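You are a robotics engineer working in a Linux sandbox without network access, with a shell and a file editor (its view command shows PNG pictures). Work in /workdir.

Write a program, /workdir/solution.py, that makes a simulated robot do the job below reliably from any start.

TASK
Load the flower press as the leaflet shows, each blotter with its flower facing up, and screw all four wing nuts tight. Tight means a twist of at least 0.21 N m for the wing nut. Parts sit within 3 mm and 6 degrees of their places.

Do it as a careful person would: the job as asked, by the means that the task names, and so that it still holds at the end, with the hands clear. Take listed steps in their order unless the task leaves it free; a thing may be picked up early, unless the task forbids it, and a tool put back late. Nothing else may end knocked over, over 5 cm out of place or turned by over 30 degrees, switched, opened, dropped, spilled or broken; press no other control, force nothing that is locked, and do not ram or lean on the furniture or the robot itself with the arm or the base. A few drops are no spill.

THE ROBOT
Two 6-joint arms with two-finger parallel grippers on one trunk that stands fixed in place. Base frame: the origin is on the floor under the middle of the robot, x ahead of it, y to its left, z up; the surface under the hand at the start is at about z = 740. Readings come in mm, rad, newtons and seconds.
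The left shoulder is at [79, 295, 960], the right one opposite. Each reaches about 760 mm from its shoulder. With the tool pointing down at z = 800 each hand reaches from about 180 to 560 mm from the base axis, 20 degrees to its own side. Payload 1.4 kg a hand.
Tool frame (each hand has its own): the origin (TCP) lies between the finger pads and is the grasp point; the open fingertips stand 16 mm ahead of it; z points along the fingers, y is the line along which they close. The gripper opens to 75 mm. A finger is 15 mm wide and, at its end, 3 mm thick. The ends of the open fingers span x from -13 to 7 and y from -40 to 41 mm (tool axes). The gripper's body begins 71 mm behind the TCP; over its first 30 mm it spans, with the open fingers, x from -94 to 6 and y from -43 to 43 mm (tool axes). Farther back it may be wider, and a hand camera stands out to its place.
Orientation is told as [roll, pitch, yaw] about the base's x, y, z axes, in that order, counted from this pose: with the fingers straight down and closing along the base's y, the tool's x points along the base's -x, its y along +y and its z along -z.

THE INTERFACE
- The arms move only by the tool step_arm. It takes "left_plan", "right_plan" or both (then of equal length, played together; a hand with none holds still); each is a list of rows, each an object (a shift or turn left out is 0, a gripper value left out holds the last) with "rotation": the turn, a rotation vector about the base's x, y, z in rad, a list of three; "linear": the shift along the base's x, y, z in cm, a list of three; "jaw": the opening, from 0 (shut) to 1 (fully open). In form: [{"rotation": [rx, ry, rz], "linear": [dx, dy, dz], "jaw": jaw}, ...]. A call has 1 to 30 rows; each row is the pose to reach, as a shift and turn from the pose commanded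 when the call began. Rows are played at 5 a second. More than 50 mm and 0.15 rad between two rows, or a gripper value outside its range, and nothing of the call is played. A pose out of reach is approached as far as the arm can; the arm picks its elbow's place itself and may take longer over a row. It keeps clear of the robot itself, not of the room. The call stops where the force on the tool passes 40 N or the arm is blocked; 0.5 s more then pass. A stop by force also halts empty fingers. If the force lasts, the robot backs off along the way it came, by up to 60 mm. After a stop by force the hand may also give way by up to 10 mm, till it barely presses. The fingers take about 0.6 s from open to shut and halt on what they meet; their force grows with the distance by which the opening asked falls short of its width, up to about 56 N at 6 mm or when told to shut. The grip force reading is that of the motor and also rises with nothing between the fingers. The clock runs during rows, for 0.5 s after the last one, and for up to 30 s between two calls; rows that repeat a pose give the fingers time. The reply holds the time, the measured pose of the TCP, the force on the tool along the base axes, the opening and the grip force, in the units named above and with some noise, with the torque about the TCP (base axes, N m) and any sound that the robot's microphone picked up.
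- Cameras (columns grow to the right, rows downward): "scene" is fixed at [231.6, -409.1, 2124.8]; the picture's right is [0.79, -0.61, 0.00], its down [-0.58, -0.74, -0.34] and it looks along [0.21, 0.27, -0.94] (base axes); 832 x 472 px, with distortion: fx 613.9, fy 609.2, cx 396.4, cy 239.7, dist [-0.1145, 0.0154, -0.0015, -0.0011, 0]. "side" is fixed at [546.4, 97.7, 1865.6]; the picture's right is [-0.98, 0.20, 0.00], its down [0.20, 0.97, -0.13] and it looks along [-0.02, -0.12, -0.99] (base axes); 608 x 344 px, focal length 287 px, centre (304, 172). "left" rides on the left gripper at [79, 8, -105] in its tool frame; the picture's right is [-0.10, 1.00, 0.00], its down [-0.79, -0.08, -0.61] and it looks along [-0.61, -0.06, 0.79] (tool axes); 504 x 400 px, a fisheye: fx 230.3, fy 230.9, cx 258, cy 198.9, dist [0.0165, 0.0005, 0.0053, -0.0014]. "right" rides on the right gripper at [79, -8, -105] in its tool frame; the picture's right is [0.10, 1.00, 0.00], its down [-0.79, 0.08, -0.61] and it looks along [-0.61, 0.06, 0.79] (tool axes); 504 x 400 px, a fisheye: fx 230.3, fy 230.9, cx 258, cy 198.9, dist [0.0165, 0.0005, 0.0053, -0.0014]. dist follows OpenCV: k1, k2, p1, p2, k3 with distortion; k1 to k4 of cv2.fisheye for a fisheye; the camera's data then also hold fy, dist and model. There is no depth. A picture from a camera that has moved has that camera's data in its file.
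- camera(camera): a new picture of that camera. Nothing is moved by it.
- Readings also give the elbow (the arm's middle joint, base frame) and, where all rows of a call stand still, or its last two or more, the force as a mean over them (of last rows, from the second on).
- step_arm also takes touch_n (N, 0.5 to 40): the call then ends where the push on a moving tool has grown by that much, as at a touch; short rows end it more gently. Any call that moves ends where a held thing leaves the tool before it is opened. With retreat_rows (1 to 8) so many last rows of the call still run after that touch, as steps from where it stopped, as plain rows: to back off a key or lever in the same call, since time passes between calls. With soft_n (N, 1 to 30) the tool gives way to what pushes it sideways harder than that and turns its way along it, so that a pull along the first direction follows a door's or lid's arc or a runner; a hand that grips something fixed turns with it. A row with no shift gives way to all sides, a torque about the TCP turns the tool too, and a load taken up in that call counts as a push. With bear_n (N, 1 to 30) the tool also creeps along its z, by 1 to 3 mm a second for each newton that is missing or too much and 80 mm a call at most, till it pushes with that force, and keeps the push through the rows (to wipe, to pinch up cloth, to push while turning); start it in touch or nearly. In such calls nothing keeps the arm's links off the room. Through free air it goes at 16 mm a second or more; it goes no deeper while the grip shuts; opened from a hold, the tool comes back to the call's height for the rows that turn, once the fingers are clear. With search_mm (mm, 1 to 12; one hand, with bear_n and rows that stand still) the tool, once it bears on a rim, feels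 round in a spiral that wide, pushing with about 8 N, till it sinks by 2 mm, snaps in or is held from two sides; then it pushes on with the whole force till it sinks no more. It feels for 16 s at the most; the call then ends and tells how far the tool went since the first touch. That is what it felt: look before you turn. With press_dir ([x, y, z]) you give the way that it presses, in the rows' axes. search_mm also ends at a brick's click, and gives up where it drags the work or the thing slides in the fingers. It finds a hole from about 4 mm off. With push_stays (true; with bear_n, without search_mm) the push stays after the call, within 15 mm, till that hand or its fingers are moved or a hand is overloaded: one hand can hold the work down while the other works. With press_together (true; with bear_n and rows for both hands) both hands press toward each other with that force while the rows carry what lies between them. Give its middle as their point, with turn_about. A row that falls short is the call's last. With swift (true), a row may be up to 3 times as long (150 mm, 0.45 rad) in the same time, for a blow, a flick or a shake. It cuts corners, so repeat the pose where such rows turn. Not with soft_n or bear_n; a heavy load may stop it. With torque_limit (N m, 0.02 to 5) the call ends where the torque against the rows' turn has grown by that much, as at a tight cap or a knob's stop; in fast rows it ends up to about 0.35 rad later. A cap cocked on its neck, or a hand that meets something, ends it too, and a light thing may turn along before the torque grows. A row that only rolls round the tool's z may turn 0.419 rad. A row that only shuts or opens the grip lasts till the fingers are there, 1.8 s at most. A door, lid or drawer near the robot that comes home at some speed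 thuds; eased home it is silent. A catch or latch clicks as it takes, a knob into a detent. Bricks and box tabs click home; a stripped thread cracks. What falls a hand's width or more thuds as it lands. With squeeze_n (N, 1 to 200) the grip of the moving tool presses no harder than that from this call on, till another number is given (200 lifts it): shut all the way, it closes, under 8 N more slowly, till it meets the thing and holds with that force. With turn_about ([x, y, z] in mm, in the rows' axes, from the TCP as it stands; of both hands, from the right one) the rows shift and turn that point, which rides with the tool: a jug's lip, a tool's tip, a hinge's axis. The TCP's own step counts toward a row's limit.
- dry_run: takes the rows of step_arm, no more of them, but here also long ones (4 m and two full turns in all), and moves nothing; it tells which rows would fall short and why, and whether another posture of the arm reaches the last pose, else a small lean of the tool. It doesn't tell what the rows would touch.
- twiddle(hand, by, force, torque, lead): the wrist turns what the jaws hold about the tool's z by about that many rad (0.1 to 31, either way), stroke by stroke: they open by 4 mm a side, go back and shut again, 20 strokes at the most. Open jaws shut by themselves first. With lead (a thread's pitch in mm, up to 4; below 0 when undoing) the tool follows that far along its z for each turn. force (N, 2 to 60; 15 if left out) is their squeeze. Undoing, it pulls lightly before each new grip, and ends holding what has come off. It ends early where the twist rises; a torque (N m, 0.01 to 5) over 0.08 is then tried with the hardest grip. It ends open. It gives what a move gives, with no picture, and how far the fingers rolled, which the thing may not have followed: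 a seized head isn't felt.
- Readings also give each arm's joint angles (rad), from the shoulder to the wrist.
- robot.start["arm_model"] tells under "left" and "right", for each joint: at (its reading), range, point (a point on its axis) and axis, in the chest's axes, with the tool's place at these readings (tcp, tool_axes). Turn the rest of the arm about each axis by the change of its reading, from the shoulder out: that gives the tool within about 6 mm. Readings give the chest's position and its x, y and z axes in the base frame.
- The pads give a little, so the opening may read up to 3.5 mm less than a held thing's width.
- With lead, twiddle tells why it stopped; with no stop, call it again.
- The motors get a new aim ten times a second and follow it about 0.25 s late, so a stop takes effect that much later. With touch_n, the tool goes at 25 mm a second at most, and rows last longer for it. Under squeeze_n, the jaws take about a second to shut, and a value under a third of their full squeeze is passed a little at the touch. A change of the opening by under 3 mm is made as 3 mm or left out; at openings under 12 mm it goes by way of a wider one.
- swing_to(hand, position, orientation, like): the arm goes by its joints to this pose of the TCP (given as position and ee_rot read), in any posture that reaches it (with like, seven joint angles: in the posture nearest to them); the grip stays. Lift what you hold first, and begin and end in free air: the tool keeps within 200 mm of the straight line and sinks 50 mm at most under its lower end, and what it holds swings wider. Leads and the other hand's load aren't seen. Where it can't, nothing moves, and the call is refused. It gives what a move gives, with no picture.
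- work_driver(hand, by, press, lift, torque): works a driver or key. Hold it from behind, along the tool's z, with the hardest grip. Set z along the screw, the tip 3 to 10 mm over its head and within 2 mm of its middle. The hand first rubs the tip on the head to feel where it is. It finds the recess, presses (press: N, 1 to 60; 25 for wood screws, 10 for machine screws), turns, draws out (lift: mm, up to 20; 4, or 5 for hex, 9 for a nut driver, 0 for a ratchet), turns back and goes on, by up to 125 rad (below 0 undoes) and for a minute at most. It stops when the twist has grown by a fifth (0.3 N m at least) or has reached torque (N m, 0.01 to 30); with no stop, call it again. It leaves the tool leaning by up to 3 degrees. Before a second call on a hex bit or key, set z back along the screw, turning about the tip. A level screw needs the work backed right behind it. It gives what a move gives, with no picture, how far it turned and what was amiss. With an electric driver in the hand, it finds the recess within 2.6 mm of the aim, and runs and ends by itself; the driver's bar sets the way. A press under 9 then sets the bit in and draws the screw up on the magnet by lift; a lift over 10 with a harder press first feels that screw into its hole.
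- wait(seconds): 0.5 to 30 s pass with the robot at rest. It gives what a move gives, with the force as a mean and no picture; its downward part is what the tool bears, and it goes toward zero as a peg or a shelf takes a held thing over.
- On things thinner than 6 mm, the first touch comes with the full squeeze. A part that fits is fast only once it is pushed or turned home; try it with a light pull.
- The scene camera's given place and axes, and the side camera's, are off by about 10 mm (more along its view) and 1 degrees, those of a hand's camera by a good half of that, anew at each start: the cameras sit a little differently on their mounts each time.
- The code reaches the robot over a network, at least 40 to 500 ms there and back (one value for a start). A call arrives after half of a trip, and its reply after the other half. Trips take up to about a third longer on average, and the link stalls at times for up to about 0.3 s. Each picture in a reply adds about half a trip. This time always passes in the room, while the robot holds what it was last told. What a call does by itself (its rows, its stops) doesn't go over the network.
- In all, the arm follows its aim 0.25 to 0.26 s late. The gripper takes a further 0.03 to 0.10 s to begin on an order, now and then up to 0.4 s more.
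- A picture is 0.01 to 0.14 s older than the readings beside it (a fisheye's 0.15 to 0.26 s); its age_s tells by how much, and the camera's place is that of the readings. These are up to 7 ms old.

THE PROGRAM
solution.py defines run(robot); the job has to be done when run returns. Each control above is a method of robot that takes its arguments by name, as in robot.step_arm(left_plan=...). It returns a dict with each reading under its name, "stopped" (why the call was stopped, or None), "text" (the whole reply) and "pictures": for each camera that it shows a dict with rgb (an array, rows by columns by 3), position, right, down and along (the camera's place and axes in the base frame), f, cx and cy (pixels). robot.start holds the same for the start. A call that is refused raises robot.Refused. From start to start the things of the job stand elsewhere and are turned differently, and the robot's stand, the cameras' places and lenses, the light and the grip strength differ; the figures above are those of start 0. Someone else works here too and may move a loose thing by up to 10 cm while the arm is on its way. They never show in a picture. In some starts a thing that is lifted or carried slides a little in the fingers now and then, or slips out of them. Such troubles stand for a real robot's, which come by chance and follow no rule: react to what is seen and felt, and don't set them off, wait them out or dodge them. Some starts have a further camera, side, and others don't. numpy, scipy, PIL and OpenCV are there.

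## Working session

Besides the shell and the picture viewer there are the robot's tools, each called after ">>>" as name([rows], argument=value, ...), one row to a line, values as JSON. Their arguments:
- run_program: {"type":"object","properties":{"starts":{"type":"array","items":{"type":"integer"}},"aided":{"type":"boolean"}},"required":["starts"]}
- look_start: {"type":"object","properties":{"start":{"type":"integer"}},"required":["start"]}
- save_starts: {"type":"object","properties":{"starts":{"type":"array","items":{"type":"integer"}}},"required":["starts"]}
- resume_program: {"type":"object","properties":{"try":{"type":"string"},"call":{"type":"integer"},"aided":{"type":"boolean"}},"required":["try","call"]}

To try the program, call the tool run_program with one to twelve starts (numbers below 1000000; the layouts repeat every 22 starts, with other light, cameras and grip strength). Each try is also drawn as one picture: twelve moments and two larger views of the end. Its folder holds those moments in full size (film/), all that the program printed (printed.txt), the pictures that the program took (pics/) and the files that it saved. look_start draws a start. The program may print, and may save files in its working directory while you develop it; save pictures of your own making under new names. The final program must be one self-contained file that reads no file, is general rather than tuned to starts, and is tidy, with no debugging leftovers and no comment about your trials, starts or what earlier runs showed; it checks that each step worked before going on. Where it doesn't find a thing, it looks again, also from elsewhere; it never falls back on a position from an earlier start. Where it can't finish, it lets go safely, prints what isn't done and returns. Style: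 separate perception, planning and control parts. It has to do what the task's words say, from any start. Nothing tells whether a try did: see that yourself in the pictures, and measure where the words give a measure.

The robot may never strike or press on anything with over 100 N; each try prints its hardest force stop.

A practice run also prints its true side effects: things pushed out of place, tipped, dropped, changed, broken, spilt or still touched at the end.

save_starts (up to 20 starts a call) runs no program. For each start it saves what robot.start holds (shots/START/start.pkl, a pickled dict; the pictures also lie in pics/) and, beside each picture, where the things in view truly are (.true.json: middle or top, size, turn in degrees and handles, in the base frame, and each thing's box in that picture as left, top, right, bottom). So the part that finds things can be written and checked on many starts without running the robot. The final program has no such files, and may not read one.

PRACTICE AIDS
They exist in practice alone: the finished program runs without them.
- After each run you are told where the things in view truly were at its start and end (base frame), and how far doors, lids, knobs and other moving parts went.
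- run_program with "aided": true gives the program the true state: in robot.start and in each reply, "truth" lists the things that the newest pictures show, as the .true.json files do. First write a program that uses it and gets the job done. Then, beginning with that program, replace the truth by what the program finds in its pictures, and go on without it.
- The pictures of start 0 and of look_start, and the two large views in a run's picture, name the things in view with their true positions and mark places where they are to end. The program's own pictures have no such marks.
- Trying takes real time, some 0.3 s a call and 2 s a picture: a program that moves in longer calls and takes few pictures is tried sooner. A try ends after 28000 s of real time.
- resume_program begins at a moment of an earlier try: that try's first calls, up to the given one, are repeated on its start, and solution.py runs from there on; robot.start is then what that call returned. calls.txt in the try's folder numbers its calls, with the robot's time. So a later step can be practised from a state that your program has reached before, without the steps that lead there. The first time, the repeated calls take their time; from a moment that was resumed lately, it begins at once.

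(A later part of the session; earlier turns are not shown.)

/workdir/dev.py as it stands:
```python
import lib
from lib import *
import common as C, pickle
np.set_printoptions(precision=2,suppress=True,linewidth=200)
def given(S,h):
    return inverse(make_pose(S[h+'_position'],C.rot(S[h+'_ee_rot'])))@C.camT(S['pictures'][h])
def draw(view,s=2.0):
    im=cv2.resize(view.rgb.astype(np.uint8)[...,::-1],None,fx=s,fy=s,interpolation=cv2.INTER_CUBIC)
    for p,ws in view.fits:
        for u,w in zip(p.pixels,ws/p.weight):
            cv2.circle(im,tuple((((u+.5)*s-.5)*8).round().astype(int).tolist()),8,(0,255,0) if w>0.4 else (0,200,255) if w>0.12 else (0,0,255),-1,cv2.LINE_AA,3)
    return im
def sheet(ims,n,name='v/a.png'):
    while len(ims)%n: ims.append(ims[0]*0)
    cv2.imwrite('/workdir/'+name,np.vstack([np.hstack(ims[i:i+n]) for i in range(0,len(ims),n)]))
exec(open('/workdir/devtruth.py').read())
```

>>> resume_program(try="014_start6", call=723, aided=true)

```text
start 6: the program ran to its end; ended at 862 s after 91 calls; force stops 0; side effects: none; picture: runs/015_start6/film.png
truly, at the start (base frame, mm): press base middle [551.0, -10.0, 774.0], turned -95.0 degrees; felt pad middle [545.0, 445.0, 756.0], turned -88.0 degrees; pink flower blotter middle [538.0, -331.0, 755.0], turned -90.0 degrees; felt pad middle [547.0, 379.0, 756.0], turned -88.0 degrees; yellow flower blotter middle [538.0, -265.0, 755.0], turned -90.0 degrees; press board middle [553.0, 181.0, 759.0], turned -88.0 degrees; felt pad middle [549.0, 313.0, 756.0], turned -88.0 degrees; blue flower blotter middle [538.0, -463.0, 755.0], turned -90.0 degrees; felt pad middle [551.0, 247.0, 756.0], turned -88.0 degrees; purple flower blotter middle [538.0, -397.0, 755.0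], turned -90.0 degrees; press board middle [538.0, -199.0, 759.0], turned -90.0 degrees; brass washer middle [534.0, 125.0, 754.0], turned -88.0 degrees; brass washer middle [574.0, 126.0, 754.0], turned -88.0 degrees; brass washer middle [518.0, -144.0, 754.0], turned -90.0 degrees; brass washer middle [558.0, -144.0, 754.0], turned -90.0 degrees; wing nut middle [494.0, 124.0, 753.0], turned -88.0 degrees
truly, at the end (base frame, mm): press base middle [313.0, -15.0, 774.0], turned -128.0 degrees; felt pad middle [286.0, -50.0, 775.0], turned -128.0 degrees; pink flower blotter middle [341.0, 20.0, 770.0], turned -128.0 degrees; felt pad middle [340.0, 19.0, 775.0], turned -128.0 degrees; yellow flower blotter middle [341.0, 19.0, 780.0], turned -128.0 degrees; press board middle [339.0, 20.0, 788.0], turned -128.0 degrees; felt pad middle [286.0, -51.0, 765.0], turned -128.0 degrees; blue flower blotter middle [286.0, -51.0, 770.0], turned -128.0 degrees; felt pad middle [340.0, 20.0, 765.0], turned -128.0 degrees; purple flower blotter middle [286.0, -51.0, 780.0], turned -128.0 degrees; press board middle [287.0, -50.0, 787.0], turned -128.0 degrees; brass washer middle [294.0, 55.0, 795.0], turned -129.0 degrees; brass washer middle [385.0, -16.0, 795.0], turned -128.0 degrees; brass washer middle [240.0, -14.0, 794.0], turned -127.0 degrees; brass washer middle [341.0, -77.0, 794.0], turned 12.0 degrees; wing nut middle [294.0, 55.0, 803.0], turned -113.0 degrees
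] rel 2.0
785 back False hand -73.3 lag6 -9 est 17 F None Tz 0.02 w 45.5 0.0 [([294.0, 58.0, 803.0], -110.0, 0)] [([331.0, -5.0, 774.0], -112.0, 0)] rel 2.0
[-0.42 -0.21  0.4   0.15 -0.24  0.22]
788 shut False hand -73.7 lag6 -2 est 17 F [-1.44, 0.94, 0.77] Tz -0.11 w 11.3 51.2 [([292.0, 56.0, 803.0], -93.0, 0)] [([330.0, -6.0, 774.0], -111.0, 0)] rel 18.0
790 more False hand -75.9 lag6 -48 est 17 F [2.21, -3.45, 0.76] Tz 0.29 w 11.3 51.2 [([292.0, 56.0, 803.0], -93.0, 0)] [([330.0, -6.0, 774.0], -111.0, 0)] rel 18.0
792 more False hand -81.0 lag6 -44 est 17 F [2.48, -2.51, 0.29] Tz 0.27 w 11.3 50.8 [([294.0, 56.0, 803.0], -96.0, 0)] [([331.0, -7.0, 774.0], -113.0, 0)] rel 17.0
794 more False hand -86.1 lag6 -45 est 17 F [2.02, -1.57, 0.85] Tz 0.22 w 11.6 50.8 [([295.0, 56.0, 803.0], -97.0, 0)] [([331.0, -8.0, 774.0], -114.0, 0)] rel 17.0
796 more False hand -91.6 lag6 -39 est 17 F [2.07, -1.74, 0.11] Tz 0.21 w 11.6 50.7 [([295.0, 56.0, 803.0], -97.0, 0)] [([331.0, -8.0, 774.0], -114.0, 0)] rel 17.0
798 more False hand -97.0 lag6 -35 est 17 F [2.66, -2.39, 0.08] Tz 0.1 w 11.9 51.2 [([295.0, 56.0, 803.0], -97.0, 0)] [([331.0, -8.0, 774.0], -114.0, 0)] rel 17.0
800 more False hand -102.6 lag6 -28 est 17 F [1.39, -0.75, 0.38] Tz 0.1 w 11.6 50.8 [([295.0, 56.0, 803.0], -97.0, 0)] [([331.0, -8.0, 774.0], -114.0, 0)] rel 17.0
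802 more False hand -108.0 lag6 -26 est 17 F [2.0, -2.6, 0.36] Tz 0.04 w 11.6 50.8 [([295.0, 56.0, 803.0], -97.0, 0)] [([331.0, -8.0, 774.0], -114.0, 0)] rel 17.0
804 more False hand -113.9 lag6 -13 est 17 F [2.8, -2.52, 0.19] Tz 0.01 w 11.3 50.9 [([295.0, 56.0, 803.0], -97.0, 0)] [([331.0, -8.0, 774.0], -114.0, 0)] rel 17.0
806 more False hand -117.6 lag6 -37 est 17 F [1.43, -0.08, 0.02] Tz 0.27 w 11.3 50.7 [([295.0, 55.0, 803.0], -98.0, 0)] [([329.0, -9.0, 774.0], -115.0, 0)] rel 17.0
808 more False hand -123.0 lag6 -34 est 17 F [1.48, -0.93, 0.01] Tz 0.23 w 11.3 50.5 [([295.0, 55.0, 803.0], -104.0, 0)] [([323.0, -12.0, 774.0], -120.0, 0)] rel 16.0
810 more False hand -127.5 lag6 -45 est 17 F [2.58, -2.64, 0.76] Tz 0.24 w 11.3 50.7 [([295.0, 55.0, 803.0], -108.0, 0)] [([318.0, -14.0, 774.0], -124.0, 0)] rel 16.0
812 more False hand -132.6 lag6 -45 est 17 F [1.53, -2.89, 1.3] Tz 0.25 w 11.3 50.6 [([294.0, 55.0, 803.0], -113.0, 0)] [([313.0, -15.0, 774.0], -128.0, 0)] rel 15.0
814 open False hand -134.0 lag6 -23 est 17 F [0.66, -1.01, 0.21] Tz 0.07 w 46.1 0.0 [([294.0, 55.0, 803.0], -113.0, 0)] [([313.0, -15.0, 774.0], -128.0, 0)] rel 15.0
```

```bash
cd /workdir && cat $(ls -d runs/0*_start6 | tail -1)/printed.txt | cut -c1-230
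```

```text
725 open True hand 26.3 lag6 -4 est 31 F [-1.14, 1.12, 0.11] Tz -0.08 w 46.4 0.0 [([292.0, 56.0, 803.0], -54.0, 0)] [([348.0, 9.0, 774.0], -92.0, 0)] rel 38.0
727 back False hand -58.6 lag6 -11 est 31 F None Tz 0.01 w 46.4 0.1 [([292.0, 56.0, 803.0], -54.0, 0)] [([348.0, 9.0, 774.0], -92.0, 0)] rel 38.0
[-0.63 -0.98  0.2   0.26  0.05  0.44]
729 shut True hand -58.7 lag6 -9 est 37 F [-0.07, 0.3, 0.1] Tz -0.01 w 12.5 8.9 [([291.0, 55.0, 803.0], -54.0, 0)] [([347.0, 9.0, 774.0], -92.0, 0)] rel 38.0
731 more True hand -63.5 lag6 -13 est 38 F [2.9, -2.38, 0.19] Tz 0.01 w 12.2 8.0 [([291.0, 55.0, 803.0], -54.0, 0)] [([347.0, 9.0, 774.0], -92.0, 0)] rel 38.0
733 more True hand -68.6 lag6 -14 est 39 F [1.91, -1.46, 0.21] Tz 0.01 w 11.6 17.5 [([291.0, 55.0, 803.0], -54.0, 0)] [([347.0, 9.0, 774.0], -92.0, 0)] rel 38.0
735 more True hand -72.9 lag6 -27 est 38 F [2.87, -2.82, 0.78] Tz 0.14 w 11.6 17.7 [([291.0, 55.0, 803.0], -54.0, 0)] [([347.0, 9.0, 774.0], -92.0, 0)] rel 38.0
737 more True hand -77.5 lag6 -35 est 34 F [2.38, -2.53, 0.24] Tz 0.2 w 11.6 17.8 [([291.0, 55.0, 803.0], -57.0, 0)] [([347.0, 9.0, 774.0], -92.0, 0)] rel 35.0
739 more True hand -82.5 lag6 -37 est 30 F [2.22, -2.76, 0.12] Tz 0.23 w 11.6 17.8 [([291.0, 55.0, 803.0], -62.0, 0)] [([347.0, 9.0, 774.0], -92.0, 0)] rel 30.0
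741 more True hand -87.7 lag6 -37 est 27 F [3.63, -2.96, 0.52] Tz 0.27 w 11.9 18.4 [([291.0, 55.0, 803.0], -67.0, 0)] [([347.0, 9.0, 774.0], -92.0, 0)] rel 25.0
743 more True hand -92.4 lag6 -44 est 23 F [3.32, -2.46, 0.12] Tz 0.33 w 12.2 19.9 [([291.0, 55.0, 803.0], -70.0, 0)] [([347.0, 9.0, 774.0], -92.0, 0)] rel 22.0
745 more True hand -97.7 lag6 -40 est 17 F [2.7, -2.6, 0.47] Tz 0.23 w 12.8 12.8 [([291.0, 55.0, 803.0], -74.0, 0)] [([346.0, 8.0, 774.0], -94.0, 0)] rel 20.0
747 more False hand -103.6 lag6 -32 est 17 F [2.68, -2.44, 0.37] Tz 0.17 w 12.2 11.2 [([290.0, 55.0, 803.0], -81.0, 0)] [([339.0, 1.0, 774.0], -100.0, 0)] rel 19.0
749 more False hand -108.7 lag6 -33 est 17 F [2.55, -2.08, 0.18] Tz 0.21 w 12.5 12.3 [([290.0, 55.0, 803.0], -85.0, 0)] [([337.0, -2.0, 774.0], -103.0, 0)] rel 18.0
751 more False hand -113.6 lag6 -36 est 17 F [1.75, -1.34, -0.02] Tz 0.24 w 12.8 12.8 [([290.0, 55.0, 803.0], -89.0, 0)] [([332.0, -5.0, 774.0], -108.0, 0)] rel 19.0
753 more False hand -118.7 lag6 -35 est 17 F [1.38, -1.11, 0.08] Tz 0.28 w 12.8 13.4 [([290.0, 55.0, 803.0], -94.0, 0)] [([329.0, -7.0, 774.0], -111.0, 0)] rel 17.0
755 open False hand -120.0 lag6 -15 est 17 F [1.67, -0.87, -0.72] Tz 0.07 w 45.8 0.0 [([290.0, 55.0, 803.0], -94.0, 0)] [([329.0, -7.0, 774.0], -111.0, 0)] rel 17.0
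757 back False hand -73.2 lag6 -9 est 17 F None Tz -0.05 w 45.8 0.1 [([290.0, 55.0, 803.0], -94.0, 0)] [([329.0, -7.0, 774.0], -111.0, 0)] rel 17.0
[ 0.29 -0.36 -0.13  0.08  0.17 -0.25]
761 shut False hand -73.7 lag6 -9 est 17 F [0.09, -0.8, 0.27] Tz -0.07 w 11.6 21.4 [([291.0, 55.0, 803.0], -94.0, 0)] [([329.0, -6.0, 774.0], -111.0, 0)] rel 17.0
763 more False hand -77.6 lag6 -24 est 17 F [1.52, -1.59, 0.52] Tz 0.05 w 11.6 21.7 [([292.0, 56.0, 803.0], -96.0, 0)] [([330.0, -6.0, 774.0], -111.0, 0)] rel 15.0
765 more False hand -82.8 lag6 -20 est 17 F [0.62, 0.84, 0.33] Tz 0.1 w 11.6 21.9 [([294.0, 57.0, 803.0], -101.0, 0)] [([331.0, -6.0, 774.0], -112.0, 0)] rel 11.0
767 more False hand -87.3 lag6 -31 est 17 F [0.92, -0.48, 0.7] Tz 0.1 w 11.6 22.0 [([294.0, 57.0, 803.0], -101.0, 0)] [([331.0, -6.0, 774.0], -112.0, 0)] rel 11.0
769 more False hand -93.1 lag6 -21 est 17 F [2.26, -1.09, 0.01] Tz 0.1 w 11.9 22.7 [([294.0, 57.0, 803.0], -103.0, 0)] [([331.0, -5.0, 774.0], -112.0, 0)] rel 9.0
771 more False hand -98.3 lag6 -21 est 17 F [1.94, -1.41, 0.46] Tz 0.09 w 11.9 23.1 [([294.0, 58.0, 803.0], -107.0, 0)] [([331.0, -5.0, 774.0], -112.0, 0)] rel 5.0
773 more False hand -103.3 lag6 -25 est 17 F [1.81, -0.45, 0.57] Tz 0.01 w 11.9 24.0 [([294.0, 58.0, 803.0], -110.0, 0)] [([331.0, -5.0, 774.0], -112.0, 0)] rel 2.0
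775 more False hand -108.5 lag6 -23 est 17 F [1.28, -0.93, 0.11] Tz 0.09 w 11.9 24.0 [([294.0, 58.0, 803.0], -110.0, 0)] [([331.0, -5.0, 774.0], -113.0, 0)] rel 3.0
777 more False hand -113.9 lag6 -23 est 17 F [0.88, -0.78, 0.23] Tz -0.02 w 11.9 24.2 [([294.0, 58.0, 803.0], -110.0, 0)] [([331.0, -5.0, 774.0], -112.0, 0)] rel 2.0
779 more False hand -119.0 lag6 -21 est 17 F [1.64, -2.09, 0.26] Tz 0.01 w 11.9 23.0 [([294.0, 58.0, 803.0], -110.0, 0)] [([331.0, -5.0, 774.0], -112.0, 0)] rel 2.0
781 more False hand -124.1 lag6 -23 est 17 F [0.33, 0.08, -0.96] Tz -0.04 w 11.6 22.3 [([294.0, 58.0, 803.0], -110.0, 0)] [([331.0, -5.0, 774.0], -112.0, 0)] rel 2.0
783 open False hand -124.5 lag6 -16 est 17 F [0.25, -0.26, -0.52] Tz 0.0 w 45.5 0.0 [([294.0, 58.0, 803.0], -110.0, 0)] [([331.0, -5.0, 774.0], -112.0, 0)] rel 2.0
785 back False hand -73.3 lag6 -9 est 17 F None Tz 0.02 w 45.5 0.0 [([294.0, 58.0, 803.0], -110.0, 0)] [([331.0, -5.0, 774.0], -112.0, 0)] rel 2.0
[-0.42 -0.21  0.4   0.15 -0.24  0.22]
788 shut False hand -73.7 lag6 -2 est 17 F [-1.44, 0.94, 0.77] Tz -0.11 w 11.3 51.2 [([292.0, 56.0, 803.0], -93.0, 0)] [([330.0, -6.0, 774.0], -111.0, 0)] rel 18.0
790 more False hand -75.9 lag6 -48 est 17 F [2.21, -3.45, 0.76] Tz 0.29 w 11.3 51.2 [([292.0, 56.0, 803.0], -93.0, 0)] [([330.0, -6.0, 774.0], -111.0, 0)] rel 18.0
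792 more False hand -81.0 lag6 -44 est 17 F [2.48, -2.51, 0.29] Tz 0.27 w 11.3 50.8 [([294.0, 56.0, 803.0], -96.0, 0)] [([331.0, -7.0, 774.0], -113.0, 0)] rel 17.0
794 more False hand -86.1 lag6 -45 est 17 F [2.02, -1.57, 0.85] Tz 0.22 w 11.6 50.8 [([295.0, 56.0, 803.0], -97.0, 0)] [([331.0, -8.0, 774.0], -114.0, 0)] rel 17.0
796 more False hand -91.6 lag6 -39 est 17 F [2.07, -1.74, 0.11] Tz 0.21 w 11.6 50.7 [([295.0, 56.0, 803.0], -97.0, 0)] [([331.0, -8.0, 774.0], -114.0, 0)] rel 17.0
798 more False hand -97.0 lag6 -35 est 17 F [2.66, -2.39, 0.08] Tz 0.1 w 11.9 51.2 [([295.0, 56.0, 803.0], -97.0, 0)] [([331.0, -8.0, 774.0], -114.0, 0)] rel 17.0
800 more False hand -102.6 lag6 -28 est 17 F [1.39, -0.75, 0.38] Tz 0.1 w 11.6 50.8 [([295.0, 56.0, 803.0], -97.0, 0)] [([331.0, -8.0, 774.0], -114.0, 0)] rel 17.0
802 more False hand -108.0 lag6 -26 est 17 F [2.0, -2.6, 0.36] Tz 0.04 w 11.6 50.8 [([295.0, 56.0, 803.0], -97.0, 0)] [([331.0, -8.0, 774.0], -114.0, 0)] rel 17.0
804 more False hand -113.9 lag6 -13 est 17 F [2.8, -2.52, 0.19] Tz 0.01 w 11.3 50.9 [([295.0, 56.0, 803.0], -97.0, 0)] [([331.0, -8.0, 774.0], -114.0, 0)] rel 17.0
806 more False hand -117.6 lag6 -37 est 17 F [1.43, -0.08, 0.02] Tz 0.27 w 11.3 50.7 [([295.0, 55.0, 803.0], -98.0, 0)] [([329.0, -9.0, 774.0], -115.0, 0)] rel 17.0
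808 more False hand -123.0 lag6 -34 est 17 F [1.48, -0.93, 0.01] Tz 0.23 w 11.3 50.5 [([295.0, 55.0, 803.0], -104.0, 0)] [([323.0, -12.0, 774.0], -120.0, 0)] rel 16.0
810 more False hand -127.5 lag6 -45 est 17 F [2.58, -2.64, 0.76] Tz 0.24 w 11.3 50.7 [([295.0, 55.0, 803.0], -108.0, 0)] [([318.0, -14.0, 774.0], -124.0, 0)] rel 16.0
812 more False hand -132.6 lag6 -45 est 17 F [1.53, -2.89, 1.3] Tz 0.25 w 11.3 50.6 [([294.0, 55.0, 803.0], -113.0, 0)] [([313.0, -15.0, 774.0], -128.0, 0)] rel 15.0
814 open False hand -134.0 lag6 -23 est 17 F [0.66, -1.01, 0.21] Tz 0.07 w 46.1 0.0 [([294.0, 55.0, 803.0], -113.0, 0)] [([313.0, -15.0, 774.0], -128.0, 0)] rel 15.0
```

```bash
cd /workdir && ls && wc -l src/*.py rig.py
```

```text
X0.pkl
__pycache__
a1.py
a10.py
a2.py
a3.py
a4.py
a5.py
a6.py
a7.py
a8.py
a9.py
b1.py
b2.py
b3.py
b4.py
b5.py
b6.py
b7.py
build.py
c1.py
c2.py
c3.py
c4.py
c5.py
c6.py
c7.py
common.py
dev.py
devtruth.py
fpts.pkl
holes0.pkl
holes6.pkl
holes8.pkl
kin.py
lib.py
pics
poses.pkl
rig.py
runs
sh.py
shots
solution.py
src
start0
v
  113 src/p0_geometry.py
  151 src/p1_model.py
  239 src/p2_vision.py
  243 src/p3_scene.py
   84 src/p5_control.py
  117 rig.py
  947 total
```

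```bash
cd /workdir && cat src/p0_geometry.py src/p1_model.py
```

```text
"""Load the flower press as its leaflet shows and screw the four wing nuts tight.

Lengths are in mm and angles in rad, in the robot's base frame unless said otherwise.
A pose is a 4 x 4 matrix; a twist is a shift followed by a rotation vector.
"""
import itertools

import cv2
import numpy as np
from scipy import ndimage
from scipy.spatial.transform import Rotation

# ======================================================================================
# Geometry
# ======================================================================================

UP = np.array([0.0, 0.0, 1.0])
TOOL_DOWN = np.diag([-1.0, 1.0, -1.0])


def unit(vectors):
    vectors = np.asarray(vectors, float)
    return vectors / np.maximum(np.linalg.norm(vectors, axis=-1, keepdims=True), 1e-12)


def turn(rotation_vector):
    return cv2.Rodrigues(np.asarray(rotation_vector, float))[0]


def turn_between(first, second):
    """Rotation vector, in the outer axes, that takes the first matrix to the second."""
    return Rotation.from_matrix(second[:3, :3] @ first[:3, :3].T).as_rotvec()


def make_pose(position, rotation=np.eye(3)):
    pose = np.eye(4)
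    pose[:3, :3], pose[:3, 3] = rotation, position
    return pose


def level_pose(x, y, z, yaw):
    return make_pose([x, y, z], turn(UP * yaw))


def inverse(pose):
    return make_pose(-pose[:3, :3].T @ pose[:3, 3], pose[:3, :3].T)


def squared_up(pose):
    """The pose with rounding errors taken out of its rotation."""
    left, _, right = np.linalg.svd(pose[:3, :3])
    return make_pose(pose[:3, 3], left @ right)


def apply(pose, points):
    return np.asarray(points, float) @ pose[:3, :3].T + pose[:3, 3]


def shifted(pose, shift):
    return make_pose(pose[:3, 3] + shift, pose[:3, :3])


def nudged(pose, twist):
    """The pose shifted, and turned about its own origin."""
    return make_pose(pose[:3, 3] + twist[:3], turn(twist[3:]) @ pose[:3, :3])


def swung(pose, pivot, rotation_vector):
    rotation = turn(rotation_vector)
    return make_pose(pivot + rotation @ (pose[:3, 3] - pivot), rotation @ pose[:3, :3])


def twist_between(first, second):
    return np.r_[second[:3, 3] - first[:3, 3], turn_between(first, second)]


def yaw_of(pose):
    return np.arctan2(pose[1, 0], pose[0, 0])


def lean_of(pose):
    """Angle between the pose's z axis and the upward direction."""
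    return np.arccos(np.clip(pose[2, 2], -1, 1))


def wrap(angle, period=2 * np.pi):
    return (angle + period / 2) % period - period / 2


def spread(across, height, lean, yaw):
    """Covariance of a twist from its standard deviations."""
    return np.diag(np.square([across, across, height, lean, lean, yaw]))


def box(x, y, z):
    """A box, as its low and its high corner, from its three ranges."""
    return np.sort(np.array([x, y, z], float), axis=1).T


def first_hits(origin, directions, boxes):
    """Distance along each ray to the nearest of the boxes (inf where it meets none)."""
    slowness = 1 / np.where(np.abs(directions) < 1e-9, 1e-9, directions)[:, None]
    low, high = (boxes[:, 0] - origin) * slowness, (boxes[:, 1] - origin) * slowness
    enter, leave = np.minimum(low, high).max(2), np.maximum(low, high).min(2)
    return np.where((enter < leave) & (enter > 0), enter, np.inf).min(1)


def box_distances(points, boxes):
    """Signed distance from each point to the nearest of the boxes."""
    outside = np.maximum(boxes[:, 0] - points[:, None], points[:, None] - boxes[:, 1])
    return (np.linalg.norm(np.maximum(outside, 0), axis=2) + np.minimum(outside.max(2), 0)).min(1)


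# ======================================================================================
# The kit and the hand: shapes, colours and the leaflet's recipe
# ======================================================================================

TABLE_Z = 740.0
PLATE_LENGTH, PLATE_WIDTH, HOLE_X, HOLE_RADIUS = 140.0, 46.0, 58.0, 3.6
THICKNESS = {"felt": 6.0, "board": 12.0, "yellow": 4.0, "pink": 4.0, "purple": 4.0, "blue": 4.0,
             "washer": 2.0}
BASE_LENGTH, BASE_WIDTH, BASE_HEIGHT = 160.0, 150.0, 22.0
STUD_Y, STUD_RADIUS, STUD_TOP = 44.0, 2.9, 68.0
WASHER_RADIUS, WASHER_BORE = 9.0, 3.5
HUB_RADIUS, HUB_HEIGHT, NUT_BORE, WING_THICKNESS = 6.4, 8.0, 3.0, 2.8
WING_OUTLINE = np.array([(5.5, -5.5), (10.5, -3.5), (14.3, 0.0), (15.5, 4.0), (14.7, 8.0), (9.2, 8.0), (5.5, 1.5)])
TRAY_X, TRAY_Y, TRAY_RIM, TRAY_FLOOR, TRAY_HEIGHT, TRAY_REST = 80.0, 187.5, 5.0, 5.0, 9.0, 13.0
SMALL_PARTS_Y, FIRST_PLATE_Y, PLATE_PITCH = -162.5, -107.5, 66.0
WASHER_PEGS_X, NUT_PEGS_X = (-20.0, 20.0), (-60.0, 60.0)

# Colours as multiples of the table's, which cancels the light and the camera's cast.
COLOURS = {"felt": (0.70, 0.80, 1.02), "board": (0.67, 0.54, 0.51), "yellow": (1.10, 1.17, 0.99),
           "pink": (1.05, 0.96, 1.33), "purple": (0.86, 0.86, 1.47), "blue": (0.78, 1.04, 1.57),
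           "wood": (1.05, 1.01, 0.99), "lining": (0.27, 0.38, 0.42), "steel": (0.66, 0.72, 0.89),
           "washer": (0.72, 0.56, 0.30), "nut": (0.45, 0.36, 0.17), "finger": (0.22, 0.24, 0.27)}

# A finger at levels along the tool's z: x of its back, and its thickness. Its front is flat.
FINGER_Z = np.array([16.0, 13.0, 8.0, 0.0, -10.0, -20.0, -30.0, -40.0, -50.0, -60.0, -70.0])
FINGER_BACK = np.array([-5.8, -8.3, -13.1, -19.2, -25.4, -31.9, -38.2, -45.9, -52.0, -58.0, -64.0])
FINGER_THICKNESS = np.array([2.6, 3.3, 4.1, 5.5, 7.2, 11.1, 15.3, 19.5, 23.5, 25.4, 26.0])
FINGER_FRONT, FINGER_TIP, FULL_OPENING = 6.8, 16.0, 75.0


class Edges:
    """Points on the borders of flat faces, each with the way out of its face and that face's normal."""

    def __init__(self, points, outward, normal, colour, needs_wall=False, needs_drop=False):
        self.points, self.outward = np.asarray(points, float), np.asarray(outward, float)
        self.normal, self.colour = np.asarray(normal, float), colour
        self.needs_wall, self.needs_drop = needs_wall, needs_drop

    @classmethod
    def rectangle(cls, half_x, half_y, z, colour, sense=1, step=5.0, **options):
        points, outward = [], []
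        for axis, (reach, span) in enumerate([(half_x, half_y), (half_y, half_x)]):
            for side, along in itertools.product((-1, 1), np.linspace(2.5 - span, span - 2.5, int(2 * span / step))):
                points.append([side * reach, along, z] if axis == 0 else [along, side * reach, z])
                outward.append(np.eye(3)[axis] * side * sense)
        return cls(points, outward, UP, colour, **options)

    @classmethod
    def circle(cls, x, z, radius, colour, sense=1, count=12):
        angles = np.arange(count) * 2 * np.pi / count
        ring = np.stack([np.cos(angles), np.sin(angles), 0 * angles], 1)
        return cls(ring * radius + [x, 0, z], ring * sense, UP, colour)


def stud_tip(stack, end):
    """Tip of a stud in the base's frame; stack is +1 for the left one, end +1 for the far one."""
    return np.array([end * HOLE_X, stack * STUD_Y, STUD_TOP])


STUDS = list(itertools.product((1, -1), (1, -1)))

# The corners of a wing nut's three convex parts; its origin is the top of its hub, its wings lie along y.
NUT_PARTS = [np.vstack([Edges.circle(0, z, HUB_RADIUS, "nut", count=16).points for z in (-HUB_HEIGHT, 0)])]
NUT_PARTS += [np.array([[face * WING_THICKNESS / 2, side * y, z] for face in (-1, 1) for y, z in WING_OUTLINE])
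              for side in (-1, 1)]


def shape_of(kind):
    """Boxes and edges of a thing. Trays and the base have their origin on the table, the rest in the middle."""
    if kind == "tray":
        x, y, z = TRAY_X + TRAY_RIM, TRAY_Y + TRAY_RIM, (0, TRAY_HEIGHT)
        boxes = [box((-x, x), (-y, y), (0, TRAY_FLOOR))]
        boxes += [box((s * TRAY_X, s * x), (-y, y), z) for s in (-1, 1)]
        boxes += [box((-x, x), (s * TRAY_Y, s * y), z) for s in (-1, 1)]
        boxes += [box((peg - 2, peg + 2), (SMALL_PARTS_Y - 2, SMALL_PARTS_Y + 2), (0, TRAY_REST + 2))
                  for peg in WASHER_PEGS_X + NUT_PEGS_X]
        boxes += [box((peg - 10, peg + 10), (SMALL_PARTS_Y - 3, SMALL_PARTS_Y + 3), (0, TRAY_REST))
                  for peg in WASHER_PEGS_X]
        edges = [Edges.rectangle(TRAY_X, TRAY_Y, TRAY_HEIGHT, "wood", -1, 7.0),
                 Edges.rectangle(x, y, TRAY_HEIGHT, "wood", 1, 7.0, needs_wall=True)]
    elif kind == "base":
        x, y = BASE_LENGTH / 2, BASE_WIDTH / 2
        boxes = [box((-x, x), (-y, y), (0, BASE_HEIGHT))]
        boxes += [box(tip[0] + np.array([-2, 2]), tip[1] + np.array([-2, 2]), (BASE_HEIGHT, STUD_TOP))
                  for tip in itertools.starmap(stud_tip, STUDS)]
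        edges = [Edges.rectangle(x, y, BASE_HEIGHT, "wood", step=4.0)]
    elif kind == "washer":
        z = THICKNESS[kind] / 2
        boxes = [box((-7.5, 7.5), (-4.5, 4.5), (-z, z)), box((-4.5, 4.5), (-7.5, 7.5), (-z, z))]
        edges = [Edges.circle(0, z, WASHER_RADIUS, kind, count=32), Edges.circle(0, z, WASHER_BORE, kind, -1)]
    elif kind == "nut":
        boxes = [box((-5, 5), (-4, 4), (-HUB_HEIGHT, 0)), box((-4, 4), (-5, 5), (-HUB_HEIGHT, 0))]
        boxes += [box((-1.2, 1.2), (side * 8, side * 14.5), (-2, 7.5)) for side in (-1, 1)]
        edges = [Edges.circle(0, 0, HUB_RADIUS, "washer", count=20), Edges.circle(0, 0, NUT_BORE, "washer", -1)]
    else:
        x, y, z = PLATE_LENGTH / 2, PLATE_WIDTH / 2, THICKNESS[kind] / 2
        boxes = [box((-x, x), (-y, y), (-z, z))]
        edges = [Edges.rectangle(x, y, z, kind, step=4.0)]
        edges += [Edges.circle(end * HOLE_X, z, HOLE_RADIUS, kind, -1) for end in (-1, 1)]
    return np.array(boxes), edges


def hand_boxes(opening):
    """Boxes, in the tool frame, that enclose the fingers and the gripper's body."""
    boxes = [box((-94, 7), (-52, 52), (-160, -68))]
    for side, level in itertools.product((-1, 1), range(len(FINGER_Z) - 1)):
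        inner = side * opening / 2
        boxes.append(box((FINGER_BACK[level + 1], FINGER_FRONT), (inner, inner + side * FINGER_THICKNESS[level + 1]),
                         FINGER_Z[level:level + 2]))
    return np.array(boxes)


class Body:
    """A rigid thing. Its pose is kept relative to its carrier: the table (None), another thing or a hand."""

    def __init__(self, kind, pose, carrier, block):
        self.kind, self.block = kind, block
        self.boxes, self.edges = shape_of(kind)
        self.seen, self.support, self.squash = 0.0, 0.0, 1.0
        self.put(pose, carrier)

    def put(self, pose, carrier):
        self.carrier = carrier
        self.local = squared_up(inverse(carrier.pose) @ pose if carrier else pose)

    @property
    def pose(self):
        return self.carrier.pose @ self.local if self.carrier else self.local

    @property
    def position(self):
        return self.pose[:3, 3]

    def chain(self):
        """The body and all that carries it."""
        link = self
        while link:
            yield link
            link = link.carrier

    def state(self):
        return self.local

    def restore(self, state, change):
        self.local = nudged(state, change)

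    def twist_per_change(self):
        """How the body's twist in the base frame follows from a change of its state."""
        return np.kron(np.eye(2), self.carrier.pose[:3, :3] if self.carrier else np.eye(3))
```

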